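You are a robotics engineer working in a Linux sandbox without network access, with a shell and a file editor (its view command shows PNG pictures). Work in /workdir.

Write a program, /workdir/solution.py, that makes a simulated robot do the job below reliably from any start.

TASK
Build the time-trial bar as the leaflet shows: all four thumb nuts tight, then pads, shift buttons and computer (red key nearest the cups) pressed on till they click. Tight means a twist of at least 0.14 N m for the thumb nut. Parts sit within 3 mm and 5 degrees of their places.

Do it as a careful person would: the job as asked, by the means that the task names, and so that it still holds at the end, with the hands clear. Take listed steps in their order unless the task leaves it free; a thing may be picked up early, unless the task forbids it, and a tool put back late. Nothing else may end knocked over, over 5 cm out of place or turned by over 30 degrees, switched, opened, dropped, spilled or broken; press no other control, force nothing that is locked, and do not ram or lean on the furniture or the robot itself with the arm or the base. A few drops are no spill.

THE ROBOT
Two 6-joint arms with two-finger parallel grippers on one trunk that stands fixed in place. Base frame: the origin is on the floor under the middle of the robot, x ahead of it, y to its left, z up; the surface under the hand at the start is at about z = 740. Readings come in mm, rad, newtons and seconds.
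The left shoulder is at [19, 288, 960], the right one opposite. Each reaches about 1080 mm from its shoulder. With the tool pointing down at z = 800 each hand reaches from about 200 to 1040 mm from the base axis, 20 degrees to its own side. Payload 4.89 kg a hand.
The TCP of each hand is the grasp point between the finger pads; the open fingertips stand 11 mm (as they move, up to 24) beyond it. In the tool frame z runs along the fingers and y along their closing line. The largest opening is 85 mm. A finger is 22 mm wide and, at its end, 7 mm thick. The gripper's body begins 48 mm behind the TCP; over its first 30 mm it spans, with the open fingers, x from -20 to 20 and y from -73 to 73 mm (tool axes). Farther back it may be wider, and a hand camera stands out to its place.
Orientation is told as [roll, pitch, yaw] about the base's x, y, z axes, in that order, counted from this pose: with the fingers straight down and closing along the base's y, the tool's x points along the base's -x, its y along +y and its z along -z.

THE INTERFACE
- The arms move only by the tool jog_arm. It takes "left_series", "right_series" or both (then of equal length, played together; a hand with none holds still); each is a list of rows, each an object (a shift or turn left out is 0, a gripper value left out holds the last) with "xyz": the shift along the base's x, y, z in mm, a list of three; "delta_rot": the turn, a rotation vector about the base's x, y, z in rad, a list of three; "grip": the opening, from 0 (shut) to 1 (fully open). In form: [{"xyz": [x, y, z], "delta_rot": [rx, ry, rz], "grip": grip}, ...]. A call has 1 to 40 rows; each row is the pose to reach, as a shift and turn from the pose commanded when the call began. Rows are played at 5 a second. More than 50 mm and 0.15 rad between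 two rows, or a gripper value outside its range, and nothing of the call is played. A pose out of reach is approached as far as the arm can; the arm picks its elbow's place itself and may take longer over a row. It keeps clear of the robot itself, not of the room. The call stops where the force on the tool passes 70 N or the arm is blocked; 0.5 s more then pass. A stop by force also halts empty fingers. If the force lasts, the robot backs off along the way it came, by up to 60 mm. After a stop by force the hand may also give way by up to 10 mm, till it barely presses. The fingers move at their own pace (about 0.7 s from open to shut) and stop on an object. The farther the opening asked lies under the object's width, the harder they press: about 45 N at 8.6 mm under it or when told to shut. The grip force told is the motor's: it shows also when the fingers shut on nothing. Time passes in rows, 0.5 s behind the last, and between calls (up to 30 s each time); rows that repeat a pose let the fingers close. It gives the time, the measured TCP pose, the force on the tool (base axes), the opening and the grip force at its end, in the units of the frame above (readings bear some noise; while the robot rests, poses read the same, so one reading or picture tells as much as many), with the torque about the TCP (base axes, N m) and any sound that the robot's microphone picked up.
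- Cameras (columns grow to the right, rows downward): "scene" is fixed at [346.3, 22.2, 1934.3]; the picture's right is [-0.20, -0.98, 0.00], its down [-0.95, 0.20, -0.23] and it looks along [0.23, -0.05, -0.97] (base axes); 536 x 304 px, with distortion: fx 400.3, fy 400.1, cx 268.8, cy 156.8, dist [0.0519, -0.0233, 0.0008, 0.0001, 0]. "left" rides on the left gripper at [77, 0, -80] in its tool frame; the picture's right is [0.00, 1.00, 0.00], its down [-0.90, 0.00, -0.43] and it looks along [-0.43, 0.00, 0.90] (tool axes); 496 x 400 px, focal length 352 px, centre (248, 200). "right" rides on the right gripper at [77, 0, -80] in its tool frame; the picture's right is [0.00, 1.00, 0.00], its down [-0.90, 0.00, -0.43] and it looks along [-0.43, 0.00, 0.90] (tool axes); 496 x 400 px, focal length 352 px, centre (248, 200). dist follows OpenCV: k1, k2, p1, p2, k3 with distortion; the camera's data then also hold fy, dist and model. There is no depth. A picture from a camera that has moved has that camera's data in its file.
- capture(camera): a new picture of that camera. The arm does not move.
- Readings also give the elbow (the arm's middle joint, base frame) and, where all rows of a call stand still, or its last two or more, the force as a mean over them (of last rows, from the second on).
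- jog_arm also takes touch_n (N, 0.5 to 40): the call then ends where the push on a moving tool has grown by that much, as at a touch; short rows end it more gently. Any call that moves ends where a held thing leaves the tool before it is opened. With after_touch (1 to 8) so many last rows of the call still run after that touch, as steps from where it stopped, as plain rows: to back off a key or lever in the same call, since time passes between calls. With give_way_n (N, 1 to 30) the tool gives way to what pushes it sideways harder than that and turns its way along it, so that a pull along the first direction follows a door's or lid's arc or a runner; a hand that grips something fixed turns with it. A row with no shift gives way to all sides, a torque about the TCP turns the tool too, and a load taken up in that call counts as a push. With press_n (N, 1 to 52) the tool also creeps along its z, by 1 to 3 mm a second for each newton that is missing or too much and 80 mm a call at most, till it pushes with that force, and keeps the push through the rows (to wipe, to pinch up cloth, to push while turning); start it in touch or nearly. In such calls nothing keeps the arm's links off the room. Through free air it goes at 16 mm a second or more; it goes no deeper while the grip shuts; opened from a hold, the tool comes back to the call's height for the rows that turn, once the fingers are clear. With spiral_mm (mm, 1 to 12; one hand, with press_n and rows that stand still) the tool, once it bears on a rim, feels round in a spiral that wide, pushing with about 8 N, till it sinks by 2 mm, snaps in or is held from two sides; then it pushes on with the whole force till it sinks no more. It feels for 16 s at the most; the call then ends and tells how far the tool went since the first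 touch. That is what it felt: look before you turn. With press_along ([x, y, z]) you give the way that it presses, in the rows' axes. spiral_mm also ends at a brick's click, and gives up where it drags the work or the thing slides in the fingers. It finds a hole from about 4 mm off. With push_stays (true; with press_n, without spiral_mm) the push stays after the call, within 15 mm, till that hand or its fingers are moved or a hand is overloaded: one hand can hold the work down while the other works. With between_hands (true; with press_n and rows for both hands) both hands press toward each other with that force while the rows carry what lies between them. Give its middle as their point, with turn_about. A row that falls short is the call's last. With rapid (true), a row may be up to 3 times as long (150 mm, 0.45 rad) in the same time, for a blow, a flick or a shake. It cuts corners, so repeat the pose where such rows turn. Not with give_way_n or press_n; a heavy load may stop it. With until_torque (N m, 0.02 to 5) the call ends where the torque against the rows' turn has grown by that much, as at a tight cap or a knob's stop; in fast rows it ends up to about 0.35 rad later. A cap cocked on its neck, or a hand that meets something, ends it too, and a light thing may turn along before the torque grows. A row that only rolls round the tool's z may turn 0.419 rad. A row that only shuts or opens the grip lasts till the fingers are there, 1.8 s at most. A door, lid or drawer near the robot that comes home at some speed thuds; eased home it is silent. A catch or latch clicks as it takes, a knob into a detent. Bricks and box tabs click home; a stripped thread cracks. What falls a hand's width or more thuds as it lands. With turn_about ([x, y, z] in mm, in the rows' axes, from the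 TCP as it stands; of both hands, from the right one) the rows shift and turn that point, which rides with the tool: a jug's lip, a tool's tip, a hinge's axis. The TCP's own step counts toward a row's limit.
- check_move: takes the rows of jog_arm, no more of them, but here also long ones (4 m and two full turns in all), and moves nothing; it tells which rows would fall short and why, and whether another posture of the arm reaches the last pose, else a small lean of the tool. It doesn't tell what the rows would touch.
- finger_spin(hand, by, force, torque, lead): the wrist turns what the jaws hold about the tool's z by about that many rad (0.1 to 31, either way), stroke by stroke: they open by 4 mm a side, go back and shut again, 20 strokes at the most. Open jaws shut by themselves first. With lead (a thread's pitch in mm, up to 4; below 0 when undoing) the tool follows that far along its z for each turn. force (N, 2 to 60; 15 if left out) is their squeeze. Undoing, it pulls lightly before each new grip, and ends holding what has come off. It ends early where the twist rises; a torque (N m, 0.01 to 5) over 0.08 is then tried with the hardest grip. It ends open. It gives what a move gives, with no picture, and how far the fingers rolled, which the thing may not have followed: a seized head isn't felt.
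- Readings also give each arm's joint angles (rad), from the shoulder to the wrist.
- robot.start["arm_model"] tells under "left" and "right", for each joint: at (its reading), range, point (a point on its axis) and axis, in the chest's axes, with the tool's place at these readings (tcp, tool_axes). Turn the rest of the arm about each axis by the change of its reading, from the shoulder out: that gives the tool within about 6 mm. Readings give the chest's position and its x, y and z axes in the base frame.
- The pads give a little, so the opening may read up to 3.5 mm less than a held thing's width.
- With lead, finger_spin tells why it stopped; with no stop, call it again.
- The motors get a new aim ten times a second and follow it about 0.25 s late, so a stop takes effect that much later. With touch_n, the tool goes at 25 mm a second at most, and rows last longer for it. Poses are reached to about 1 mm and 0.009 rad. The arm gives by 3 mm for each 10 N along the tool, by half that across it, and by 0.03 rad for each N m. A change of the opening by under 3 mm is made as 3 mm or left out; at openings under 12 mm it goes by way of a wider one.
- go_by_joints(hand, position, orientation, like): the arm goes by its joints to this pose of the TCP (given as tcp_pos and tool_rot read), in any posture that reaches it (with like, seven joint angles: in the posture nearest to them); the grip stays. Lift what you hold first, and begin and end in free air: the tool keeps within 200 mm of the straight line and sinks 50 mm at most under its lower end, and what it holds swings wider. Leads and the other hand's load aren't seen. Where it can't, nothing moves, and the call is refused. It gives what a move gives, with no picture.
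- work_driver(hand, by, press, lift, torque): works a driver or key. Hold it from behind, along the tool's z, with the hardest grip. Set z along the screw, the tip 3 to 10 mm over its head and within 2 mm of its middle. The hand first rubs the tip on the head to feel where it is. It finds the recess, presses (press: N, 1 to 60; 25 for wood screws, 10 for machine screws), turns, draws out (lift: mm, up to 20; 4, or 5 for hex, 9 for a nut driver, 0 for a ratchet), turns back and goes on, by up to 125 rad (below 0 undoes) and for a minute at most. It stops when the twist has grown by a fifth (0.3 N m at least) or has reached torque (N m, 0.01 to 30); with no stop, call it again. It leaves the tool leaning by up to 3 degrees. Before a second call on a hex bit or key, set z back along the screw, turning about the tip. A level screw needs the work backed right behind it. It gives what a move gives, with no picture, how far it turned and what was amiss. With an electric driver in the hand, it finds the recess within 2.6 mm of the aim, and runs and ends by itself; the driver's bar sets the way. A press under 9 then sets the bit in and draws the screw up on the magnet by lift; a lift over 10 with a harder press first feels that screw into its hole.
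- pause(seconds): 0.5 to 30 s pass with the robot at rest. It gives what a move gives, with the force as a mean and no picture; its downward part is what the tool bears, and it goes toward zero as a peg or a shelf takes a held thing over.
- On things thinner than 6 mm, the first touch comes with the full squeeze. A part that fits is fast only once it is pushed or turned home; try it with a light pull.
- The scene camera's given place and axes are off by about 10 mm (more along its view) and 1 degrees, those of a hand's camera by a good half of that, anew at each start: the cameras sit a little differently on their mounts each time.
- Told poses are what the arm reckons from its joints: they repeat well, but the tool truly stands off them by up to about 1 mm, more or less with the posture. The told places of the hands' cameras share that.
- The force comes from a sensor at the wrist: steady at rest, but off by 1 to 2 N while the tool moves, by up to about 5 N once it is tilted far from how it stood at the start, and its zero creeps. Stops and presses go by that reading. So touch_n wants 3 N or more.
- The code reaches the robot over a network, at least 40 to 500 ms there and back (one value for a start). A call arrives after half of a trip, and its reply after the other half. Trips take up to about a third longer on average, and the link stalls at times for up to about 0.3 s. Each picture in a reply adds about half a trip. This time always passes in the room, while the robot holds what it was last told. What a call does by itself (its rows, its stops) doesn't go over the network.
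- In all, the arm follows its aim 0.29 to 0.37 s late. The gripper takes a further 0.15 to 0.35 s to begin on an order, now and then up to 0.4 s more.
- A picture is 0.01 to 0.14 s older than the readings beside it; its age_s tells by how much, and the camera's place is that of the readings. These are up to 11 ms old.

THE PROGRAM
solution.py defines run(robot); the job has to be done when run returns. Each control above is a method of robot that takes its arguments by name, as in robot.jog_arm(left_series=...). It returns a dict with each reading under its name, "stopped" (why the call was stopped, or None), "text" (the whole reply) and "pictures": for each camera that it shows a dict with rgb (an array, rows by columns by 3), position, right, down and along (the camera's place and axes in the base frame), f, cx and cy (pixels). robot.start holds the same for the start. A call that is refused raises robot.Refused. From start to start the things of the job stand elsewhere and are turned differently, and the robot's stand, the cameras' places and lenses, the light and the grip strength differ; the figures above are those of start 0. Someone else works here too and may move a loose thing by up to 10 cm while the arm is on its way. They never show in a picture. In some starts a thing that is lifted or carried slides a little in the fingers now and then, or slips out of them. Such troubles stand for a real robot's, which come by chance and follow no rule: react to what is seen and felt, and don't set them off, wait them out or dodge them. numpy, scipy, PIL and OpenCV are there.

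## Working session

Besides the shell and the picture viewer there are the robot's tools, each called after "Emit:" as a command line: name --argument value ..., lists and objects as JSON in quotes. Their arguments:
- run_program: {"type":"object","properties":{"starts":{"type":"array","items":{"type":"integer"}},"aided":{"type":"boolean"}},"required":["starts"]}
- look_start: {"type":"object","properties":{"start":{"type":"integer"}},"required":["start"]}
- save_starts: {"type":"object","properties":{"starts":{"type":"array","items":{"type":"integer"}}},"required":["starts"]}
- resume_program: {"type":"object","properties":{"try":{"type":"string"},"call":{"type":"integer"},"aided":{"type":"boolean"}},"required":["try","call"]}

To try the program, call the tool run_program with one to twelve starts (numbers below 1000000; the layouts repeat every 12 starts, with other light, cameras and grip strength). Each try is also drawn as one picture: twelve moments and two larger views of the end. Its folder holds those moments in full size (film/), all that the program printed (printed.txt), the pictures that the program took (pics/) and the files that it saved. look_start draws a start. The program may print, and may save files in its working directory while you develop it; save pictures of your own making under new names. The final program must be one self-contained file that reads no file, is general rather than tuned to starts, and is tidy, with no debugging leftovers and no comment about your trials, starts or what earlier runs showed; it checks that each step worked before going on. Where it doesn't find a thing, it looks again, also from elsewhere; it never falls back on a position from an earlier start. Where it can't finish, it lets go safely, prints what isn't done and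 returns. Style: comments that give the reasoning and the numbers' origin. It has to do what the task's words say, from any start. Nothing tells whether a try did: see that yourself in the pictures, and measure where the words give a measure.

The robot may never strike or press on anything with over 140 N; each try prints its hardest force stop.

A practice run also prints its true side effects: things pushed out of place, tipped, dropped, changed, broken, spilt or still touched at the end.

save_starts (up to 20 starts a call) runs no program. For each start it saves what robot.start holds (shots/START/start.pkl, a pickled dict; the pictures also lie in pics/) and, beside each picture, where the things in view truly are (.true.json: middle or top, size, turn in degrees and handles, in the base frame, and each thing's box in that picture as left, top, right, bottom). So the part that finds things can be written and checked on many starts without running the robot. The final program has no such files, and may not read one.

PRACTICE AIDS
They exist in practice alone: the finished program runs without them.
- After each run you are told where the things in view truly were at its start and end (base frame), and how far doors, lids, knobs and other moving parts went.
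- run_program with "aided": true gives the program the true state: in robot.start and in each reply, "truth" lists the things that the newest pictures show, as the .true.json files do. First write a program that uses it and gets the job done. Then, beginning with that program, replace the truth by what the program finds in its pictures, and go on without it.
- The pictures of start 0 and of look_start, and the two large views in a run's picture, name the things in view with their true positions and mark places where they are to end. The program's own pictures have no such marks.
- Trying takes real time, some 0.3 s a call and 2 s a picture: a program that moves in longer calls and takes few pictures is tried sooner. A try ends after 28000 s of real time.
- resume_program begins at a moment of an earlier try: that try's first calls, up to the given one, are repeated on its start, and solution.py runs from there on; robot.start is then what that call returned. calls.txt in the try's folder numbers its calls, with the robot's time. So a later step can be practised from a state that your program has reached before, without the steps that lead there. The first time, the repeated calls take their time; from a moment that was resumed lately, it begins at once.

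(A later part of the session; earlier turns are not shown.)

```bash
cd /workdir && wc -l src/*.py && cat src/a_geom.py src/b_models.py
```

```text
   264 src/a_geom.py
   255 src/b_models.py
   236 src/c_vision.py
   207 src/d_arm.py
   181 src/e_find.py
   277 src/f_plan.py
   208 src/g_scene.py
   225 src/h_look.py
   624 src/i_build.py
  2477 total
import dataclasses
import functools
import itertools
from typing import NamedTuple

import cv2
import numpy as np
from scipy import ndimage
from scipy.spatial import ConvexHull
from scipy.spatial.transform import Rotation


# ---------------------------------------------------------------------------------------------
# Poses: 4 x 4 matrices, mm and rad
# ---------------------------------------------------------------------------------------------

def pose(at=(0, 0, 0), turn=(0, 0, 0)):
    """The pose with this origin and this rotation (a rotation vector or a matrix)."""
    m = np.eye(4)
    m[:3, :3] = turn if np.ndim(turn) == 2 else Rotation.from_rotvec(turn).as_matrix()
    m[:3, 3] = at
    return m


def flat(x, y, z, yaw=0.0):
    return pose((x, y, z), (0, 0, yaw))


def inv(m):
    return pose(-m[:3, :3].T @ m[:3, 3], m[:3, :3].T)


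def squared(m):
    """The pose with its axes made square again; rounding errors grow fast in repeated products."""
    return pose(m[:3, 3], Rotation.from_matrix(m[:3, :3]).as_matrix())


def apply(m, points):
    return np.asarray(points, float) @ m[:3, :3].T + m[:3, 3]


def shifted(m, by):
    return pose(m[:3, 3] + by, m[:3, :3])


def turned_about(m, point, turn):
    return pose(point, turn) @ shifted(m, -point)


def at_height(m, z):
    return pose((*m[:2, 3], z), m[:3, :3])


def turn_between(a, b):
    """The rotation vector, in the parent's axes, that takes pose a's axes to b's."""
    return Rotation.from_matrix(b[:3, :3] @ a[:3, :3].T).as_rotvec()


def gap_between(a, b):
    """Distance and angle between two poses."""
    return norm(b[:3, 3] - a[:3, 3]), norm(turn_between(a, b))


def close(a, b, mm, rad):
    distance, angle = gap_between(a, b)
    return distance < mm and angle < rad


def blend(a, b, s):
    return pose(a[:3, 3] + s * (b[:3, 3] - a[:3, 3]),
                Rotation.from_rotvec(s * turn_between(a, b)).as_matrix() @ a[:3, :3])


def steps(a, b, mm, rad):
    """Poses from just after a to b, at most so far apart."""
    distance, angle = gap_between(a, b)
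    n = int(max(distance / mm, angle / rad)) + 1
    return [blend(a, b, (k + 1) / n) for k in range(n)]


def yaw_of(m):
    return np.arctan2(m[1, 0], m[0, 0])


def tilt_of(m):
    return np.arccos(np.clip(m[2, 2], -1, 1))


def heading(degrees):
    return np.array([np.cos(np.radians(degrees)), np.sin(np.radians(degrees)), 0])


def wrap(angle):
    return (angle + np.pi) % (2 * np.pi) - np.pi


def norm(v):
    return np.linalg.norm(v, axis=-1)


def unit(v):
    v = np.asarray(v, float)
    return v / np.maximum(norm(v), 1e-9)[..., None]


def grid(*axes):
    return np.array(list(itertools.product(*axes)), float)


def within(columns, low, high):
    """Indices of the points, given as rows of x, y and z, that lie in a box."""
    x, y, z = columns
    return np.flatnonzero((x > low[0]) & (x < high[0]) & (y > low[1]) & (y < high[1]) & (z > low[2]) & (z < high[2]))


# ---------------------------------------------------------------------------------------------
# Shapes: unions of convex solids. One description serves for seeing and for keeping clear.
# ---------------------------------------------------------------------------------------------

def circle(radius, x=0.0, y=0.0, n=24):
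    a = (np.arange(n) + 0.5) * 2 * np.pi / n
    return np.c_[x + radius * np.cos(a), y + radius * np.sin(a)]


def rounded(length, width, radius, x=0.0, y=0.0):
    """Outline of a rectangle with round corners; a stadium where the radius is half the width."""
    ring = circle(radius)
    return ring + np.sign(ring) * [length / 2 - radius, width / 2 - radius] + [x, y]


def level(outline, z):
    return np.c_[outline, np.full(len(outline), z)]


def prism(outline, z0, z1):
    return np.r_[level(outline, z0), level(outline, z1)]


def box(xs, ys, zs):
    return grid(xs, ys, zs)


def tube(a, b, radius):
    """A round bar between two points of one x-z plane."""
    along = unit(np.subtract(b, a))
    ring = circle(radius) @ np.array([[0, 1, 0], np.cross(along, [0, 1, 0])])
    return np.r_[ring + a, ring + b]


class Solid:
    """The convex hull of some points."""

    def __init__(self, points):
        self.hull = ConvexHull(points)
        self.corners = self.hull.points[self.hull.vertices]
        self.planes = np.unique(self.hull.equations.round(5), axis=0)
        self.low, self.high = self.corners.min(0), self.corners.max(0)

    def edges(self):
        """Each edge's ends and the normals of the two faces that meet there."""
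        hull = self.hull
        for i, (triangle, neighbours) in enumerate(zip(hull.simplices, hull.neighbors)):
            for k, j in enumerate(neighbours):
                if j > i and hull.equations[i, :3] @ hull.equations[j, :3] < 0.9999:
                    yield *hull.points[np.delete(triangle, k)], hull.equations[i, :3], hull.equations[j, :3]

    def distance(self, points):
        """Distance from the solid: negative inside, and never overstated."""
        return (self.planes[:, :3] @ points.T + self.planes[:, 3:]).max(0)

    def hides(self, points, eye, grow):
        """Whether the solid, grown by so many mm, lies between each point and the eye."""
        start = points @ self.planes[:, :3].T + self.planes[:, 3] - grow
        end = self.planes[:, :3] @ eye + self.planes[:, 3] - grow
        with np.errstate(divide="ignore", invalid="ignore"):
            cut = start / (start - end)
        enter = np.where(start > 0, np.where(end > 0, np.inf, cut), 0).max(1)
        return enter < np.where(end > 0, cut, 1).min(1)


class Body:
    """A union of solids."""

    def __init__(self, solids):
        self.solids = [Solid(s) for s in solids]
        self.corners = np.vstack([s.corners for s in self.solids])
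        self.bounds = grid(*zip(self.corners.min(0), self.corners.max(0)))

    def inside(self):
        """Some points spread through the body."""
        points = np.random.default_rng(0).uniform(self.bounds[0], self.bounds[-1], (5000, 3))
        return points[self.distance(points, 1.0) < -1][:40]

    def skin(self, spacing):
        """Points all over the surface, about this far apart."""
        points = [self.corners]
        for triangle in np.vstack([s.hull.points[s.hull.simplices] for s in self.solids]):
            n = int(norm(triangle - np.roll(triangle, 1, 0)).max() / spacing) + 1
            i, j = np.tril_indices(n + 1)
            points.append(np.c_[n - i, i - j, j] / n @ triangle)
        points = np.vstack(points)
        first = np.unique(np.round(points / spacing), axis=0, return_index=True)[1]
        return points[first]

    def distance(self, points, up_to):
        found, columns = np.full(len(points), float(up_to)), points.T.copy()
        for s in self.solids:
            near = within(columns, s.low - up_to, s.high + up_to)
            if len(near):
                found[near] = np.minimum(found[near], s.distance(points[near]))
        return found

    def hides(self, points, eye, grow):
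        hidden = np.zeros(len(points), bool)
        rays = unit(points - eye)
        for s in self.solids:
            to_middle = (s.low + s.high) / 2 - eye
            near = ~hidden & (norm(np.cross(rays, to_middle)) < norm(s.high - s.low) / 2 + 2 * abs(grow))
            if near.any():
                hidden[near] = s.hides(points[near], eye, grow)
        return hidden


class Shape(Body):
    """A body with points along its edges and marks: closed lines on level faces, such as holes."""

    def __init__(self, colour, solids, marks=(), spacing=3.0, face=None, back=None, tolerance=0.6):
        super().__init__(solids)
        self.colour = colour
        self.face = face or (colour, self.inside)       # a colour and its points that tell it when upright,
        self.back = back or (colour, self.inside)       # and when not
        self.tolerance = tolerance                      # mm that its true edges may lie off
        up = np.array([0.0, 0, 1])
        lines = [(*edge, edge[2] @ edge[3] < 0.87, False) for s in self.solids for edge in s.edges()]
        for mark in marks:
            facing = up if mark[0, 2] > 0 else -up
            lines += [(a, b, facing, facing, True, True) for a, b in zip(mark, np.roll(mark, 1, 0))]
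        rows = []
        for a, b, one, other, sharp, is_mark in lines:
            length = norm(b - a)
            n = max(1, round(length / spacing))
            rows += [[*(a + (b - a) * (k + 0.5) / n), *(b - a) / length, *one, *other, sharp, is_mark, length / n]
                     for k in range(n)]
        rows = np.array(rows)
        # An edge whose outside lies in or against a neighbouring solid is no edge of the whole.
        outside = rows[:, :3] + 0.6 * unit(rows[:, 6:9] + rows[:, 9:12])
        joined = self.distance(outside, 1.0) < 0.05
        for face in (rows[:, 6:9], rows[:, 9:12]):
            joined |= self.distance(rows[:, :3] + 0.3 * face, 1.0) < 0.05
        rows = rows[~joined | (rows[:, 13] > 0)]
        self.points, self.tangents, self.faces = rows[:, :3], rows[:, 3:6], (rows[:, 6:9], rows[:, 9:12])
        self.sharp, self.is_mark, self.lengths = rows[:, 12] > 0, rows[:, 13] > 0, rows[:, 14]

    def paint(self, where):
        """The colour to look for when it lies so, and the points at which to look."""
        return self.face if where[2, 2] > 0.5 else self.back

    def edges_seen(self, eye):
        """Indices of the edge points that show from this eye, and which of them are outline."""
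        front = [np.einsum("ij,ij->i", eye - self.points, face) > 0 for face in self.faces]
        index = np.flatnonzero((front[0] != front[1]) | (self.sharp & front[0]))
        index = index[~self.hides(self.points[index], eye, -0.15)]
        return index, (front[0] != front[1])[index]


# ---------------------------------------------------------------------------------------------
# The kit. Sizes in mm, measured on the parts. Each part's origin is the middle of its underside
# (between its holes, if it has any); x points forward as the part sits on the bar.
# ---------------------------------------------------------------------------------------------

TABLE_Z = 740.0
STUD_X, STUD_Y, STUD_TOP = 22.0, 55.0, 144.0    # four M6 studs
LEAFLET_WIDTH = 420.0
PUCK_X, SOCKET_X = 92.0, 172.0                  # the computer's mount; an extension's open tip


def holes(z, ys=(0,)):
    return [level(circle(3.3, x, y, 16), z) for x in (-STUD_X, STUD_X) for y in ys]


def stand_shape():
    wing = [(-27, 66), (-13.5, 75.5), (13.5, 75.5), (24.3, 66), (13.5, 56.7), (-13.5, 56.7)]
    solids = [box((-49.7, 49.7), (-69.7, 69.7), (0, 10)), prism(circle(14.2), 10, 43), prism(circle(20), 43, 74.5),
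              [(x, y, z) for x, z in wing for y in (-186, 186)]]
    for side in (-1, 1):
        y = 186 * side
        solids += [prism(rounded(84, 28, 14, 0, STUD_Y * side), 60.3, 80),
                   tube((-30, y, 66), (105, y, 66), 12), tube((105, y, 66), (135, y, 80), 12)]
        for end in (-1, 1):
            solids += [prism(circle(3, STUD_X * end, STUD_Y * side, 16), 80, STUD_TOP),
                       prism(circle(9, 38 * end, 58 * side), 10, 11.5)]
    return Shape("black", solids, spacing=4.0)


def riser_shape(colour, height):
    return Shape(colour, [prism(rounded(84, 28, 14), 0, height)], holes(height) + holes(0))


def bridge_shape():
    solids = [prism(rounded(84, 28, 14, 0, y), 0, 8) for y in (-STUD_Y, STUD_Y)]
    solids += [box((-12.7, 12.7), (-STUD_Y, STUD_Y), (0, 8)), box((0, PUCK_X), (-11.8, 11.8), (0, 8)),
               prism(circle(16, PUCK_X), 0, 8), prism(circle(11, PUCK_X), 8, 12)]
    # Only the black mount tells which side is up.
    marks = holes(8, (-STUD_Y, STUD_Y)) + holes(0, (-STUD_Y, STUD_Y)) + [level(circle(11, PUCK_X), 12)]
    return Shape("blue", solids, marks, back=("blue", level(circle(6, PUCK_X, n=8), 0)))


def extension_shape():
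    solids = [prism(rounded(122, 28, 14, 1), 0, 12), tube((50, 0, 11.5), (128, 0, 11.5), 10.7),
              tube((128, 0, 11.5), (168, 0, 39.3), 10.7), prism(circle(11.5, SOCKET_X), 47, 88)]
    return Shape("black", solids, holes(12) + holes(0) + [level(circle(8.6, SOCKET_X), 88)])


def cup_shape():
    # Pairs of outer and inner (y, z) along the half profile: foot, knee and rim of the wall.
    profile = [[(29.5, 0), (29, 4)], [(39, 7.5), (36.4, 9.6)], [(42, 19.2), (38.9, 19.8)]]
    strips = [[(side * y, z) for side in (-1, 1) for y, z in profile[0]]]
    strips += [[(side * y, z) for y, z in a + b] for side in (-1, 1) for a, b in zip(profile, profile[1:])]
    return Shape("white", [[(x, y, z) for x in (-45, 45) for y, z in strip] for strip in strips], holes(4) + holes(0))


def nut_shape():
    return Shape("yellow", [prism(circle(10), 0, 12)], [level(circle(3.5, n=16), z) for z in (0, 12)])


def pad_shape():
    # Its edges are rounded and hardly stand out from its shadow. Underneath is a pocket for the nuts.
    return Shape("dark", [np.r_[prism(rounded(88, 54, 3), 1.5, 19), prism(rounded(85, 51, 3), 0, 20.5)]],
                 [level(rounded(70.5, 26.5, 0.5), 0)], tolerance=1.2)


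def button_shape():
    head = np.r_[prism(circle(11.6), 9, 20), level(circle(9.7), 22)]
    # The stem is black, and hides all but the rim of a button that stands on its head.
    return Shape("orange", [prism(circle(8), 0, 9), head], [level(circle(6), 22.3)],
                 back=("orange", prism(circle(10, n=10), 11, 17)))


def computer_shape():
    def patch(x0, x1, y):
        return level(np.array([(x0, -y), (x1, -y), (x1, y), (x0, y)]), 18.2)
    # Only the red key, at the back, tells which way round it lies.
    return Shape("black", [prism(rounded(68, 46, 7.5), 0, 18)], [patch(-17, 29, 18), patch(-29, -22, 13)],
                 face=("red", grid((-26.5, -24.5), (-9, -4.5, 0, 4.5, 9), (18,))))


def leaflet_shape():
    """A board that leans back over a base sheet; the origin is the middle of its lower edge."""
    profile = [(0, 0), (0, 2), (152, 266), (155, 264), (200, 0)]
    return Shape("white", [[(x, y, z) for x, z in profile for y in (-LEAFLET_WIDTH / 2, LEAFLET_WIDTH / 2)]], spacing=12.0)


STAND, LEAFLET = stand_shape(), leaflet_shape()


SHUT = 1.2      # empty fingers read under this opening, and the thinnest wall that they take over it


class Hold(NamedTuple):
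    """A place to pinch a part, in the part's frame."""
    centre: tuple
    axis: tuple             # the fingers close along it
    width: float
    bite: float             # how far the fingertips reach past the centre
    seats: bool = False     # whether the part can go onto its seat in this hold

    def fits(self, gap):
        """The pads give, so the opening reads up to 3.5 mm under the width."""
        return max(self.width - 4, SHUT) < gap < self.width + 2.5


def across(xs, z, width, bite, y=0.0):
    """Holds across a part that runs along x, the best first."""
    return [Hold((x, y, z), (0, 1, 0), width, bite) for x in xs]


def around(x, z, width, bite):
    """Holds on a round part."""
    return [Hold((x, 0, z), heading(a), width, bite) for a in range(90, 270, 30)]


def edgeways(thickness):
    """The hold on a flat part that has come to stand on its edge."""
    return [Hold((0, 0, thickness / 2), (0, 0, 1), thickness, 0)]


def aslant(z, width):
    """Holds from corner to corner of a round part that lies on its side."""
    return [Hold((0, 0, z), (0, 0.68, side * 0.733), width, 0) for side in (1, -1)]


def seating(holds):
    return [hold._replace(seats=True) for hold in holds]


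def cup_holds(xs):
    """A cup is as wide as the open hand, so it is taken by one wall, which leans out by 14.4 degrees."""
    return [Hold((x, side * 39.1, 15), unit((0, side, -0.257)), 3, 4) for x in xs for side in (1, -1)]


@dataclasses.dataclass(eq=False)
class Kind:
    """One sort of part. Seats and heights are in the stand's frame."""
    name: str
    shape: Shape
    symmetry: int               # in how many turns about its z it looks alike
    seats: list
    holds: list
    fastening: str = "stack"
    entry: float = STUD_TOP     # the height of its underside where it meets studs, socket or rim
    proud: float = 3.0          # how far over its seat it may stop, once it is in, under a light push
    lean: float = 0.25          # rad that the fingers may lean as they seat it
    sides: tuple = ()           # the other sides that it may come to lie on when it is dropped

    def __post_init__(self):
        self.skin = self.shape.skin(5.0)
        self.radius = norm(self.shape.corners[:, :2]).max()
        self.hover = max(self.entry, STUD_TOP) + 22
        # It lies on the face of its hull that a plumb line from its middle meets.
        planes, middle = Solid(self.shape.corners).planes, np.r_[self.shape.inside.mean(0), 1]
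        faces = [planes[np.argmax(planes[:, :3] @ side / -(planes @ middle)), :3] for side in self.sides]
        self.rests = [np.eye(4), *map(self.lying, faces)]

    def lying(self, down):
        """Its pose on the plane z = 0 with this direction of its own pointing down."""
        axis = np.cross(down, (0, 0, -1)) if norm(down[:2]) > 1e-3 else (0, 1, 0)
        turned = pose(turn=np.arccos(np.clip(-down[2], -1, 1)) * unit(axis))
        return shifted(turned, (0, 0, -apply(turned, self.shape.corners)[:, 2].min()))

    def flank(self, way):
        """Of the sides between top and underside that it can stand on, the one that faces most this way; or None."""
        sides = [sign * side for side in self.sides for sign in (1, -1) if not side[2]]
        return unit(way * (1, 1, 0)) if self.symmetry == ROUND else max(sides, key=way.dot, default=None)

    def slants(self):
        """Its poses with one end on the plane z = 0 and the other propped up; none for the round parts."""
        downs = [-(pose(turn=np.radians(tilt) * heading(way)) @ rest)[2, :3] for rest in self.rests
                 for tilt in (14, 28, 44) for way in range(0, 360, 90)]
        return list(map(self.lying, downs)) if self.symmetry < ROUND else []

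    def yaws(self, rest):
        """The turns about the vertical at which it looks different, in steps that move its far end by 5 mm."""
        symmetry = self.symmetry if abs(rest[2, 2]) > 0.99 else 1
        return np.arange(0, 2 * np.pi / symmetry, min(0.13, 5 / self.radius)) if symmetry < ROUND else [0]

    def alike(self, where):
        return [where @ flat(0, 0, 0, 2 * np.pi * k / self.symmetry) for k in range(self.symmetry)]


def pair(z, x=0.0):
    return [pose((x, STUD_Y, z)), pose((x, -STUD_Y, z))]


ROUND = 12              # the symmetry given to round parts
END, SIDE, TOP = np.eye(3)

# In the order of the leaflet's steps. Each seat lies on top of the part before.
KINDS = [
    Kind("red riser", riser_shape("red", 20), 2, pair(80),
         seating(across((0,), 10, 28, 6)) + across((-25, 25), 10, 28, 6) + edgeways(20), sides=[SIDE]),
    Kind("silver riser", riser_shape("silver", 10), 2, pair(100),
         seating(across((0,), 5, 28, 3)) + across((-25, 25), 5, 28, 3) + edgeways(10), sides=[SIDE]),
    Kind("bridge", bridge_shape(), 1, [pose((0, 0, 110))],
         seating(across((30, 45), 4, 23.6, 2.5)) + across((60,), 4, 23.6, 2.5) + around(PUCK_X, 4, 32, 2.5)[:1]
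         + [hold for y in (-STUD_Y, STUD_Y) for hold in across((28, -28), 4, 28, 2.5, y)], sides=[TOP]),
    Kind("extension", extension_shape(), 1, pair(118),
         seating(across((38,), 6, 28, 3.5)) + across((80, 112), 11.5, 21.4, 7) + across((5, -30), 6, 28, 3.5)
         + around(SOCKET_X, 70, 23, 10), proud=4, sides=[SIDE, -SIDE]),
    # Upside down, a cup's walls slope inwards, so that the wide open hand just goes over both.
    Kind("cup", cup_shape(), 2, pair(130),
         seating(cup_holds((0,))) + cup_holds((-28, 28)) + across((0,), 12.5, 81, 0), sides=[END, TOP]),
    # A nut drops 4.5 mm onto its stud before the thread takes, and is spun about the tool's axis.
    Kind("thumb nut", nut_shape(), ROUND, pair(134, -STUD_X) + pair(134, STUD_X),
         seating(around(0, 7, 20, 3.5)) + edgeways(12) + aslant(6, 22.4),
         "screw", proud=8, lean=0, sides=[END]),
    Kind("pad", pad_shape(), 2, pair(134),
         seating(across((0,), 15, 53.6, 4)) + across((-25, 25), 12, 53.6, 6) + edgeways(20.5),
         "click", entry=150, proud=7, sides=[SIDE, END, TOP]),
    # The extensions' tips may be out of reach for upright fingers.
    Kind("shift button", button_shape(), ROUND, pair(197, SOCKET_X),
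         seating(around(0, 15, 23.2, 4)) + edgeways(22) + aslant(11.7, 28),
         "click", entry=206, proud=6, lean=0.65, sides=[END, TOP]),
    Kind("computer", computer_shape(), 1, [pose((PUCK_X, 0, 118))],
         seating(across((0,), 11, 46, 5)) + across((-15, 15), 11, 46, 5) + edgeways(18),
         "click", entry=122, proud=5, sides=[SIDE, END, TOP])]


# ---------------------------------------------------------------------------------------------
# The hand, in the tool frame
# ---------------------------------------------------------------------------------------------

FULL_GAP = 85.0
DOWN = np.diag([-1.0, 1, -1])                   # the tool's axes at roll = pitch = yaw = 0
CAMERA_MOUNT = pose((76.9, 0, -80.3), unit([(0, 1, 0), (-0.9028, 0, -0.43), (-0.43, 0, 0.9028)]).T)


def tip_reach(gap):
    """How far the fingertips stand beyond the TCP: they swing on 57.5 mm links, from 11 to 24 mm."""
    return np.sqrt(57.5 ** 2 - (gap / 2 - 5.5) ** 2) - 33


def finger_solids(gap):
    """Pad, back and linkage of both fingers."""
    g, t, s = gap / 2, tip_reach(gap), gap / FULL_GAP
    pieces = [(11, [(g, t), (g + 7, t), (g, t - 38), (g + 7, t - 38)]),
              (8, [(g + 7, t - 5), (g + 11.5, t - 8), (g + 14, t - 38), (g + 7, t - 38)]),
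              (19, [(g, t - 38), (g + 14, t - 38), (g + 28, t - 42), (g + 32, t - 50),
                    (65 + 8 * s, -58 - 22 * s), (58 + 8 * s, -70 - 22 * s), (8, -75), (8, -62)])]
    return [[(x, side * y, z) for x in (-half, half) for y, z in outline]
            for side in (-1, 1) for half, outline in pieces]


BODY_SOLIDS = [
    # The palm, the round housing up to the wrist, the cable box and plug on its back, the camera.
    np.r_[box((-16, 16), (-18, 18), (-47,)), box((-16, 16), (-43, 43), (-80,)), box((-16, 16), (-38, 38), (-100,))],
    prism(circle(39, n=12), -300, -95),
    np.r_[box((-54, -30), (-15, 15), (-122, -84)), box((-47, -30), (-6, 6), (-175,))],
    [(x, y, z) for y in (-16, 16) for x, z in ((86, -78), (98, -103), (70, -115), (58, -92), (36, -125), (36, -112))]]
```

```bash
cd /workdir && cat src/i_build.py
```

```text
# ---------------------------------------------------------------------------------------------
# Building
# ---------------------------------------------------------------------------------------------

TOUCH = 6.0             # N; the force reading wanders by 2 N while the tool moves
TIGHT = 0.22            # N m; half as much again as the 0.14 asked, for the sensor's error
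PITCH = 1.0             # mm; the M6 thread
RUN_DOWN = 25.0         # rad; a nut has 5.5 mm or 35 rad to go, so one that stops sooner than this is jammed
BACK_OFF = 65.0         # mm that the hand draws back from a part that it has let go
EASY_REACH = 820.0      # up to this x a hand can turn and lean every way
ELBOW_ROOM = 90.0       # mm round a part within which another may be in the hand's way
ATTEMPTS = 15           # for one seat, with the fetching out of other parts that comes first


@dataclasses.dataclass
class Grasp:
    arm: Arm
    hold: Hold
    held: np.ndarray        # the part's pose in the tool frame
    opening: float
    way_in: list            # waypoints from the grasp outwards, for the empty hand
    way_out: list           # the same for the hand with the part
    room: float


def release_gap(hold):
    """Openings under 12 mm are made by way of a wider one, which may not have room."""
    return max(hold.width + 6, 14)


def plan_grasp(space, kind, where, tool, hold, winding, least=2.0):
    """The grasp with the tool at this pose, or None if hand or part would not keep clear."""
    held, with_part = inv(tool) @ where, space.plus(kind.shape, where)
    for opening in (hold.width + 14, release_gap(hold) + 1):
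        hand = Load(opening)
        room = min(with_part.room([tool], hand) + 0.5, space.room([tool], hand), space.room([tool], Load(hold.width)))
        if room > least and hand.over_table(tool) > least - 1.5 and space.posture([tool]) is not None:
            way_in, load = with_part.way_out(tool, hand, backwards(tool)), Load(hold.width, kind, held)
            way_out = way_in and (space.way_out(tool, load, lifts(tool)) or winding and space.wind_out(tool, load))
            if way_out:
                return Grasp(space.arm, hold, held, opening, way_in, way_out, room)
    return None


def best_grasp(spaces, kind, where, sequel=None, seating=False, winding=False):
    """The plainest grasp, or None. sequel(arm, hold, held) gives the cost of what follows; None rules it out."""
    options = [(3 * (rank + space.arm.balks_near(tool)) + 4 * pitch + 0.3 * abs(wrap(yaw_of(tool) - np.pi)) + (not hold.seats),
                space, tool, hold)
               for rank, space in enumerate(spaces) for tool, hold, pitch in grasps(kind, where)
               if not seating or hold.seats and pitch <= kind.lean]
    best, least = None, np.inf
    for cost, space, tool, hold in sorted(options, key=lambda option: option[0]):
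        if cost >= least:
            break
        grasp = plan_grasp(space, kind, where, tool, hold, winding)
        further = None if grasp is None else sequel(space.arm, hold, grasp.held) if sequel else 0
        if further is not None:
            if winding or not sequel:
                return grasp
            cost += further + 0.4 * max(0, 8 - grasp.room) + 0.5 * (len(grasp.way_out) > 1)
            if cost < least:
                best, least = grasp, cost
    return best


def pressure_points(kind, where):
    """Points on a part's top that lie well inside its footprint, so that a push doesn't tip it; the middle first."""
    skin = apply(where, kind.skin)
    foot = skin[skin[:, 2] < skin[:, 2].min() + 1.5]
    middle, tops = (foot.min(0) + foot.max(0)) / 2, []
    for place in [middle, *(0.3 * middle + 0.7 * foot[np.argmax(foot[:, :2] @ way)] for way in circle(1, n=8))]:
        column = place + np.outer(np.arange(100, 0, -0.5), (0, 0, 1))
        inside = column[kind.shape.distance(apply(inv(where), column), 1.0) < 0]
        if len(inside) and all(norm(inside[0] - top) > 8 for top in tops):
            tops.append(inside[0])
    return tops


class Slide(NamedTuple):
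    """A move of the shut fingertips that takes a part along."""
    arm: Arm
    outside: np.ndarray     # the tool's pose in free air
    start: np.ndarray       # and just short of the part
    by: np.ndarray
    back: np.ndarray        # the shift that takes the hand out again
    on_top: bool            # whether they press on its top, or else push it from behind


def plan_slide(spaces, kind, where):
    """How a part can be slid to where there is room to pinch it, or None."""
    hand, points, middle = Load(0), apply(where, kind.skin), middle_of(kind.shape, where)
    all_axes = leanings((0, 20, -20, 35, -35, 45, -45, 52, -52, 60, 65), 10)
    need = min(2.0, spaces[0].distance(points, 3) - 0.5)

    def usable(tools):
        tools = [tool for tool in tools if hand.over_table(tool) > 1.5 and spaces[0].room([tool], hand) > 3]
        options = [(space, tool) for tool in tools for space in spaces if space.posture([tool]) is not None]
        return sorted(options, key=lambda option: option[0].arm.balks_near(option[1]))

    @functools.cache
    def behind(angle):
        # The end of a leaning finger overhangs its lowest corner by up to 16 mm.
        way = heading(angle)
        point = np.r_[(middle + way * (((points - middle) @ way).min() - 16))[:2], TABLE_Z + 2.5]
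        return usable(touching(point, axes) for axes in all_axes if axes[:, 2] @ way > 0.7)

    def slides(on_top, angle, by):
        for space, tool in above if on_top else behind(angle):
            start = shifted(tool, (0, 0, 3 * on_top))
            way_in = (space.clear(tool, shifted(tool, by), hand, 3) and space.plus(kind.shape, where).room([start], hand) > 1
                      and space.way_out(start, hand, backwards(tool)))
            way_out = way_in and space.way_out(shifted(start, by), hand, [[(0, 0, 25)], *backwards(tool)])
            if way_out:
                yield Slide(space.arm, way_in[-1], start, by, (way_out[-1] - shifted(start, by))[:3, 3], on_top)

    above = usable(touching(top, axes) for top in pressure_points(kind, where) for axes in all_axes)
    # The shortest way, and rather towards the robot. The part may lag behind the fingers, so two
    # thirds of the way should do as well. The last resort is any move at all, and a fresh look.
    for shares, on_top in itertools.product(((0.67, 1), (1,), ()), (True, False)):
        lengths = (25, 45, 70, 110, 160) if shares else (70, 45, 35, 25)
        for length, angle in itertools.product(lengths, sorted(range(0, 360, 15), key=lambda a: abs(a - 180))):
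            by = length * heading(angle)
            if all(spaces[0].distance(points + s * by, 3) >= need for s in np.linspace(0, 1, 16)):
                slide = next(slides(on_top, angle, by), None)
                if slide and all(best_grasp(spaces, kind, shifted(where, s * by)) for s in shares):
                    return slide
    return None


class Builder(Lookout):
    def __init__(self, robot):
        super().__init__(robot)
        self.carried = None     # the part in the hand and its grasp
        self.taken = None       # that part's pose in the tool frame as it was picked up

    # ---- Choosing ----

    def seat_turn(self, arm, kind, seat, hold, held):
        """The turn of the seat at which the hand fits best, with its cost; None if there is none."""
        space = self.scene.space_with(arm, [(k, s) for k in KINDS[:KINDS.index(kind) + 1] for s in k.seats if s is not seat])
        options = []
        for turned in kind.alike(seat):
            tool = arm.stand @ turned @ inv(held)
            # With the camera on the robot's side the studs and the holes show best.
            options.append((abs(wrap(yaw_of(tool) - np.pi)), turned, tool))
        for cost, turned, tool in sorted(options, key=lambda option: option[0]):
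            over = shifted(tool, (0, 0, kind.hover - seat[2, 3]))
            # The fingers fit between pad and cup with 1 mm to spare, so no room is asked for.
            if (space.posture([over, tool, tool @ pose((0, 0, -BACK_OFF))]) is not None
                    and space.room([tool], Load(release_gap(hold))) > -1):
                return cost, turned
        return None

    def seating_grasp(self, kind, seat, spaces, where):
        def sequel(arm, hold, held):
            turn = self.seat_turn(arm, kind, seat, hold, held)
            return 2 * turn[0] if turn else None
        return best_grasp(spaces, kind, where, sequel, seating=True) if tilt_of(where) < 0.1 else None

    def spaces(self, part):
        return [self.scene.space(arm, part) for arm in self.arms_for(part.middle)]

    def shut_in(self, part, also=()):
        """Whether the bar, as built and with these seats filled too, leaves no way to pinch the part."""
        filled = [(p.kind, p.seat) for p in self.scene.parts if p.seat is not None] + list(also)
        return best_grasp([self.scene.space_with(arm, filled) for arm in self.arms_for(part.middle)], part.kind, part.pose) is None

    def spots(self, part, near, blocked=None):
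        """Some upright poses on free table from which the part will be easy to take, the nearest first.

        They are well away from the other part, if one is blocked by it.
        """
        scene, kind, arm = self.scene, part.kind, self.arms[0]
        space = scene.space(arm, part)
        low, high = scene.low + 60, np.minimum(scene.high - 60, (EASY_REACH, np.inf))
        places = grid(*(np.arange(a, b, 30) for a, b in zip(low, high)))
        # The ground round the bar is kept free, as the hand needs it.
        offset = abs(apply(inv(arm.stand), level(places, TABLE_Z))[:, :2] - (50, 0))
        places = places[np.any(offset > (170, 260), axis=1) & (offset[:, 1] < 450)]
        seat = next(s for s in kind.seats if not any(p.seat is s for p in scene.parts))
        found, tried = [], 0
        for x, y in places[norm(places - near[:2]).argsort()]:
            for yaw in np.arange(0, 2 * np.pi / kind.symmetry, np.pi / 4):
                where = flat(x, y, TABLE_Z, yaw) @ pose((-kind.shape.bounds[:, 0].mean(), 0, 0))
                points = apply(where, kind.skin)
                if (np.all(points[:, :2] > low - 20) and space.distance(points, 31) > 30
                        and (blocked is None or blocked.distance(points) > ELBOW_ROOM + 10)):
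                    tried += 1
                    spaces = [scene.space_ahead(each, part) for each in self.arms_for(where[:3, 3])]
                    if self.seating_grasp(kind, seat, spaces, where):
                        found.append(where)
            if len(found) >= ROUND / kind.symmetry + 2 or tried > 100:
                break
        return found

    def spot_for(self, arm, part, spots, hold, held):
        """The tool pose that sets the part down on the first spot where the hand fits, or None.

        A fallen part that the hand can't stand upright is turned as far as it goes, and left to topple.
        """
        kind, space = part.kind, self.scene.space(arm, part)
        hand, load = Load(release_gap(hold) + 4), Load(hold.width, kind, held)
        # How far, and about which of its own axes, the part's underside is turned from the fingers' direction.
        askew, axis = np.arccos(np.clip(-held[2, 2], -1, 1)), unit(np.cross((0, 0, -1), held[2, :3]))
        for tilt in np.unique(np.maximum(askew - np.radians((60, 48, 36, 24)), 0))[:None if part.fell else 1]:
            rest = kind.lying(Rotation.from_rotvec(tilt * axis).apply((0, 0, -1)))
            for spot in spots:
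                tools = [where @ rest @ inv(held) for where in kind.alike(spot)]
                for tool in sorted(tools, key=lambda tool: gap_between(arm.aim, tool)[1]):
                    # Where the part has been turned over or has slid, the fingers may touch down first by a little.
                    if (hand.over_table(tool) > -8 and space.posture([tool]) is not None
                            and min(space.room([tool], hand), space.room([tool], load)) > 8
                            and space.way_out(tool, load, [[(0, 0, 50)]])
                            and space.way_out(tool, hand, backwards(tool)[:1])):
                        return tool
        return None

    # ---- Taking and setting down ----

    def load(self):
        part, grasp = self.carried
        return Load(grasp.hold.width, part.kind, grasp.held)

    def check_hold(self):
        part, grasp = self.carried
        if not grasp.hold.fits(grasp.arm.gap):
            raise Trouble(f"the {part.kind.name} is not in the fingers as it should be")

    def reach_in(self, arm, outside, tool, opening):
        """Takes the hand to a pose in free air, then slowly on, feeling for anything in the way."""
        if not self.go(arm, outside, Load(opening), NEAR / 2):
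            raise Trouble(f"there is no way for the {arm.name} hand")
        # The arm doesn't act on the last mm of a move, so it settles from a little way off.
        arm.travel([outside @ pose((3, 3, 0), (0, 0, 0.03))] + [outside] * 3)
        if not arm.reaches([tool]):
            raise Trouble(f"the {arm.name} hand can't reach in")
        free = arm.read("force")
        if arm.play(arm.rows_through([tool], 5), touch_n=TOUCH):
            arm.relax(free)
            if gap_between(tool, arm.tool)[0] > 2.5:
                arm.travel(arm.rows_through([outside], 8))
                # One of the parts round about may have been moved.
                for part in self.scene.loose():
                    if norm(part.middle - tool[:3, 3]) < 170 + part.kind.radius:
                        self.inspect(arm, part)
                raise Trouble(f"the {arm.name} hand met something on its way in")

    def take(self, part, grasp):
        """Picks the part up. Returns False, with nothing touched, if a close look calls for a new plan."""
        arm, kind = grasp.arm, part.kind
        arm.balks.append(part.pose @ inv(grasp.held))       # till the fingers have shut on the part
        if not self.inspect(arm, part, grasp.way_in[-1]):
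            return False
        tool = part.pose @ inv(grasp.held)
        grasp = plan_grasp(self.scene.space(arm, part), kind, part.pose, tool, grasp.hold, winding=True, least=1.2)
        if grasp is None:
            return False
        note("  take", kind.name, arm.name, grasp.hold, "tilt", np.degrees(np.pi - tilt_of(tool)), "room", grasp.room, len(grasp.way_out))
        self.reach_in(arm, grasp.way_in[-1], tool, grasp.opening)
        arm.grip(0)
        note("  gripped", arm.gap, arm.read("grip_force"), arm.read("force"), inv(tool) @ arm.tool)
        if not grasp.hold.fits(arm.gap):
            arm.grip(grasp.opening)
            arm.travel(arm.rows_through(grasp.way_in, 8))
            raise Trouble(f"the fingers didn't shut on the {kind.name}")
        arm.balks.pop()
        # The fingers centre the part; along them it stays where it lay.
        offset = (inv(tool) @ arm.tool)[:3, 3] * [1, 0, 1]
< truncated lines 271-323 >
... """Eases off and opens the fingers just enough. Returns the part and its pose."""
        part, grasp = self.carried
        arm = grasp.arm
        arm.relax(free)
        where = arm.tool @ grasp.held
        arm.grip(max(arm.gap, release_gap(grasp.hold)))
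        self.carried, part.held = None, False
        return part, where

    def draw_back(self, arm):
        arm.travel(arm.rows_through([arm.aim @ pose((0, 0, -25))], 8) + [arm.aim @ pose((0, 0, -BACK_OFF))])

    def set_down(self, spots):
        part, grasp = self.carried
        arm = grasp.arm
        tool = self.spot_for(arm, part, spots, grasp.hold, grasp.held)
        if tool is None:
            raise Trouble(f"there is no free spot for the {part.kind.name}")
        self.carry(shifted(tool, (0, 0, 50)))
        free = arm.read("force")
        arm.play([shifted(tool, (0, 0, z)) for z in (*range(45, 9, -5), *np.arange(8, -15, -1.5))], touch_n=4)
        self.check_hold()
        part, where = self.let_go(free)
        note("  set down", where)
        if part.fell:
            part.lose(where[:3, 3])
        else:
            part.pose = flat(*where[:2, 3], TABLE_Z, yaw_of(where))
        self.draw_back(arm)

    def set_aside(self, part, winding=False, blocked=None):
        """Moves a part to where it is easy to take. Returns False if no hand can get at it."""
        spots = self.spots(part, part.middle, blocked)

        def tilt_left(arm, hold, held):
            tool = self.spot_for(arm, part, spots, hold, held)
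            return None if tool is None else 15 * tilt_of(tool @ held)

        grasp = best_grasp(self.spaces(part), part.kind, part.pose, tilt_left, winding=winding)
        note("set aside", part.kind.name, part.pose, len(spots), grasp is not None)
        if grasp and self.take(part, grasp):
            self.set_down(spots)
        return grasp is not None

    def slide(self, part):
        """Slides a part out of a corner. Returns False if no fingertip can get at it."""
        plan = plan_slide(self.spaces(part), part.kind, part.pose)
        note("drag", part.kind.name, part.pose, plan and (plan[0].name, plan[2], plan[3], plan[5]))
        if plan is None:
            return False
        arm, before = plan.arm, part.middle
        arm.balks.append(plan.start)        # if the part is still there next time, this way was no good
        if self.inspect(arm, part, plan.outside):
            outside, start = (shifted(tool, (part.middle - before) * [1, 1, 0]) for tool in (plan.outside, plan.start))
            self.reach_in(arm, outside, start, 0)
            if plan.on_top:
                arm.play([shifted(start, (0, 0, -z)) for z in range(1, 8)], touch_n=4)
            feel = {"press_n": 8, "press_along": [0, 0, -1]} if plan.on_top else {"touch_n": 2 * TOUCH}
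            arm.play([arm.aim] * 4 + arm.rows_through([shifted(arm.aim, plan.by)], 3), **feel)
            note("  dragged", inv(shifted(start, plan.by)) @ arm.tool, arm.read("force"), arm.reading["stopped"])
            part.pose, end = shifted(part.pose, plan.by), at_height(arm.aim, start[2, 3])
            arm.travel(arm.rows_through([end, shifted(end, plan.back)], 6))
        return True

    def work_free(self, part):
        """Does one thing towards making a part easy to take. Returns False if there is none."""
        if self.set_aside(part) or self.shut_in(part) and (self.set_aside(part, winding=True) or self.slide(part)):
            return True
        gaps = {other: part.distance(apply(other.pose, other.kind.skin)) for other in self.scene.loose() if other is not part}
        return (any(self.set_aside(other, blocked=part) for other in sorted(gaps, key=gaps.get) if gaps[other] < ELBOW_ROOM)
                or self.slide(part))

    # ---- Mounting ----

    def line_up(self, seat, turned):
        """Brings the part 3 mm over its entry, by pictures that show it together with the stand."""
        part, grasp = self.carried
        arm, kind, stand = grasp.arm, part.kind, grasp.arm.stand
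        over, planned = at_height(turned, kind.entry + 3), grasp.held
        for look in range(4):
            view = self.measure_hold()
            others = [(kind.shape, view.tool @ grasp.held)] + self.scene.built(arm)[1:]
            stand = fit(STAND, arm.stand, [view], others, freedom=(1, 1, 0.5, 0.002, 0.002, 0.003), reaches=(4, 2, 1.5))[0]
            off = inv(stand @ over) @ view.tool @ grasp.held
            note("  line up", off, "stand", inv(arm.stand @ over) @ stand @ over)
            keep(view, [(kind.shape, view.tool @ grasp.held), (STAND, stand)], "lineup")
            if not close(planned, grasp.held, 3, 0.06) and self.seat_turn(arm, kind, seat, grasp.hold, grasp.held) is None:
                raise Trouble(f"the {kind.name} has slid too far in the fingers")
            if look and norm(off[:2, 3]) < 0.4 and close(np.eye(4), off, 1.5, 0.02):
                break
            arm.exactly(stand @ over @ inv(grasp.held))
        return stand

    def height(self, stand):
        """How high the underside of the held part is on the stand."""
        grasp = self.carried[1]
        return (inv(stand) @ grasp.arm.tool @ grasp.held)[2, 3]

    def lower(self, stand, seat):
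        """Lowers the part till it bears, feeling for the way in if it catches. Returns whether it is in."""
        part, grasp = self.carried
        arm, kind = grasp.arm, part.kind
        start, height = arm.aim, self.height(stand)
        # Slowly where it may meet something, as a stop takes 0.3 s.
        levels = [*np.arange(height - 1.3, kind.entry - 3, -1.3), *np.arange(kind.entry - 3, seat[2, 3] + 3, -4)]
        levels += [*np.arange(min(seat[2, 3] + 3, levels[-1] - 1.3), seat[2, 3] - 5, -1.3)]
        arm.play([shifted(start, (0, 0, z - height)) for z in levels], touch_n=TOUCH)
        self.check_hold()
        note("  lowered", self.height(stand) - seat[2, 3], arm.read("force"), arm.heard)
        if self.height(stand) > seat[2, 3] + kind.proud or kind.fastening == "screw":
            arm.play([arm.aim] * 3, press_n=12, spiral_mm=3, press_along=[0, 0, -1])
            self.check_hold()
            note("  felt", self.height(stand) - seat[2, 3], arm.read("force"), arm.reading["stopped"], arm.heard)
        return self.height(stand) <= seat[2, 3] + kind.proud

    def spin(self, arm, way, torque):
        """Spins the nut between the fingers down (way 1) or up (-1). Returns why that ended, and how far it went."""
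        rolled = 0.0
        for _ in range(5):
            reading = arm.call("finger_spin", hand=arm.name, by=31 * way, lead=PITCH * way, torque=torque)
            rolled += abs(reading["fingers rolled"])
            note("  spin", rolled, arm.tool[2, 3] - TABLE_Z, reading["stopped"], arm.heard)
            if reading["stopped"]:
                break
        return reading["stopped"] or "", rolled

    def screw_tight(self, arm):
        """Returns whether the nut came tight at the end of its thread. If not, it is in the fingers again."""
        why, rolled = self.spin(arm, 1, TIGHT)
        if "twist" in why and rolled > RUN_DOWN:
            return True
        self.spin(arm, -1, 3 * TIGHT)
        arm.grip(0)
        self.check_hold()
        return False

    def press_till_click(self, arm, most):
        """Presses harder step by step, so that no more force is used than this fit needs."""
        def clicked():
            return "click" in arm.heard or "snap" in arm.heard

        for force in range(12, most + 1, 8):
            if not clicked():
                arm.play([arm.aim] * 6, press_n=force, press_along=[0, 0, -1])
                note("  press", force, self.height(arm.stand), arm.read("force"), arm.heard)
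        return clicked()

    def press_home(self, free):
        """Returns whether the part has clicked in. If not, it is in the fingers again."""
        part, grasp = self.carried
        arm = grasp.arm
        # Push fits take up to 45 N, but the pinch slips at about that; the rest is done on the part's top.
        if self.press_till_click(arm, 36):
            return True
        arm.relax(free)
        pinch = arm.aim
        over = touching(apply(pinch @ grasp.held, (0, 0, part.kind.shape.bounds[-1, 2] + 4)), pinch[:3, :3])
        arm.move_fingers(release_gap(grasp.hold), over)
        arm.play([shifted(over, (0, 0, -z)) for z in range(1, 9)], touch_n=4)
        if self.press_till_click(arm, 52):
            return True
        arm.travel(arm.rows_through([over], 5))
        arm.move_fingers(release_gap(grasp.hold), pinch)
        self.check_hold()
        return False

    def fasten(self, free):
        part, grasp = self.carried
        if part.kind.fastening == "screw":
            grasp.arm.relax(free)
            return self.screw_tight(grasp.arm)
        return part.kind.fastening == "stack" or self.press_home(free)

    def sits(self, arm, part):
        """Whether a part shows on its seat, from where the hand is or else from two other sides."""
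        kind, where, views = part.kind, arm.stand @ part.seat, []
        for _ in range(3):
            views += self.look_at([arm], kind.shape, where, part, 200, views) if views else [arm.look()]
            belief, fitted = examine(kind.shape, where, views[-1:], self.scene.built(arm, part), (2, 2, 2, 0.02, 0.02, 0.03))
            note("  seated", belief, inv(where) @ fitted)
            keep(views[-1], [(kind.shape, fitted)], "seated")
            if belief > 0.25:
                return True
        return False

    def put_on(self, seat, turned):
        part, grasp = self.carried
        arm, kind = grasp.arm, part.kind
        self.carry(arm.stand @ at_height(turned, kind.hover) @ inv(grasp.held))
        for _ in range(3):
            stand = self.line_up(seat, turned)
            free, arm.heard = arm.read("force"), ""
            if self.lower(stand, turned) and self.fasten(free):
                break
            arm.relax(free)
            arm.travel(arm.rows_through([shifted(arm.aim, (0, 0, kind.entry + 8 - self.height(stand)))], 5))
        else:
            part.fell = True        # it may be the wrong way up, and is to be looked at afresh
            raise Trouble(f"the {kind.name} doesn't go home on its seat")
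        note("  let go", inv(stand @ turned) @ arm.tool @ grasp.held)
        self.let_go(free)
        self.draw_back(arm)
        part.seat = seat
        if not self.sits(arm, part):
            part.seat, part.fell = None, True
            part.lose(arm.tool[:3, 3])
            raise Trouble(f"the {kind.name} doesn't show on its seat")

    def lift_clear(self, arm):
        """Takes the hand straight out and up, as a part that it has let fall may lie anywhere close by."""
        space, load = self.scene.space(arm), self.load() if self.carried else Load(arm.gap)
        way = space.way_out(arm.aim, load, [[(0, 0, 0)]] + (lifts if self.carried else backwards)(arm.aim))
        top = way and space.rise(way[-1], load, OVERHEAD)
        if way and not close(arm.aim, top, 1, 0.01) and arm.reaches([*way, top]):
            arm.travel(arm.rows_through([*way, way[-1], top], 15))

    def recover(self):
        """Gets the hand free and empty after something went wrong."""
        arm = self.busy
        if self.carried:
            part, grasp = self.carried
            arm.grip(0)
            part.fell |= not grasp.hold.fits(arm.gap)
            grasp.hold = grasp.hold._replace(width=arm.gap)
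            if arm.gap < SHUT:
                note("  DROPPED", part.kind.name, inv(arm.stand) @ arm.tool)
                part.lose(arm.tool[:3, 3])
                self.carried = None
        if arm:
            self.lift_clear(arm)
        if self.carried:
            self.set_down(self.spots(self.carried[0], arm.tool[:3, 3]))

    def mount(self, kind, seat):
        """One try at filling a seat, or at what has to be done first. Returns whether it is filled."""
        scene = self.scene
        for part in scene.missing():
            needed = part.kind is kind and not scene.loose(kind) and part.searches < 3
            if part.pose is None and (part.last is not None or needed):
                self.hunt(part)
        if not scene.loose(kind):
            raise Trouble(f"no {kind.name} is to be found")
        place = apply(self.arms[0].stand, seat[:3, 3] * [1, 5, 1])
        parts = sorted(scene.loose(kind), key=lambda part: norm(part.middle - place))
        options = ((part, self.seating_grasp(kind, seat, self.spaces(part), part.pose)) for part in parts)
        part, grasp = next((option for option in options if option[1]), (parts[0], None))
        # What this step would shut in is fetched out while that can still be done.
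        if any(self.shut_in(other, [(kind, seat)]) and self.work_free(other) for other in scene.loose() if other is not part):
            return False
        if grasp:
            turned = self.seat_turn(grasp.arm, kind, seat, grasp.hold, grasp.held)[1]
            if self.take(part, grasp):
                self.put_on(seat, turned)
        elif not any(self.work_free(each) for each in parts):
            # What is in the way may have been moved since it was seen.
            for part in parts:
                self.inspect(self.arms_for(part.middle)[0], part)
            raise Trouble(f"no hand can get at the {kind.name}")
        return part.seat is seat

    def fill(self, kind, seat):
        for _ in range(ATTEMPTS):
            try:
                self.recover()
                if self.mount(kind, seat):
                    return
            except Trouble as trouble:
                print(f"Trying again: {trouble}.")
                note("  TROUBLE", trouble, self.busy and (self.busy.tool, self.busy.gap, self.busy.read("force")))
        raise Trouble(f"the {kind.name} could not be mounted")

    def build(self):
        self.survey()
        for kind in KINDS:
            for seat in kind.seats:
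                if not any(part.seat is seat for part in self.scene.parts):
                    note("STEP", kind.name, seat[:3, 3])
                    checkpoint(self)
                    self.fill(kind, seat)

    def put_down_here(self):
        """The last resort for a part in the hand: straight down till it bears."""
        if self.carried:
            free = self.busy.read("force")
            self.busy.play(self.busy.rows_through([at_height(self.busy.aim, TABLE_Z)], 4), touch_n=4)
            self.let_go(free)
            self.draw_back(self.busy)

    def withdraw(self):
        if self.busy:
            self.park(self.busy)


def run(robot):
    builder = Builder(robot)
    for stage in (builder.build, builder.recover, builder.put_down_here, builder.withdraw):
        try:
            stage()
        except Trouble as trouble:
            print(f"Given up: {trouble}.")
    left = [part.kind.name for part in builder.scene.parts if part.seat is None]
    print(f"Not mounted: {', '.join(left)}." if left else "The bar is built.")
```

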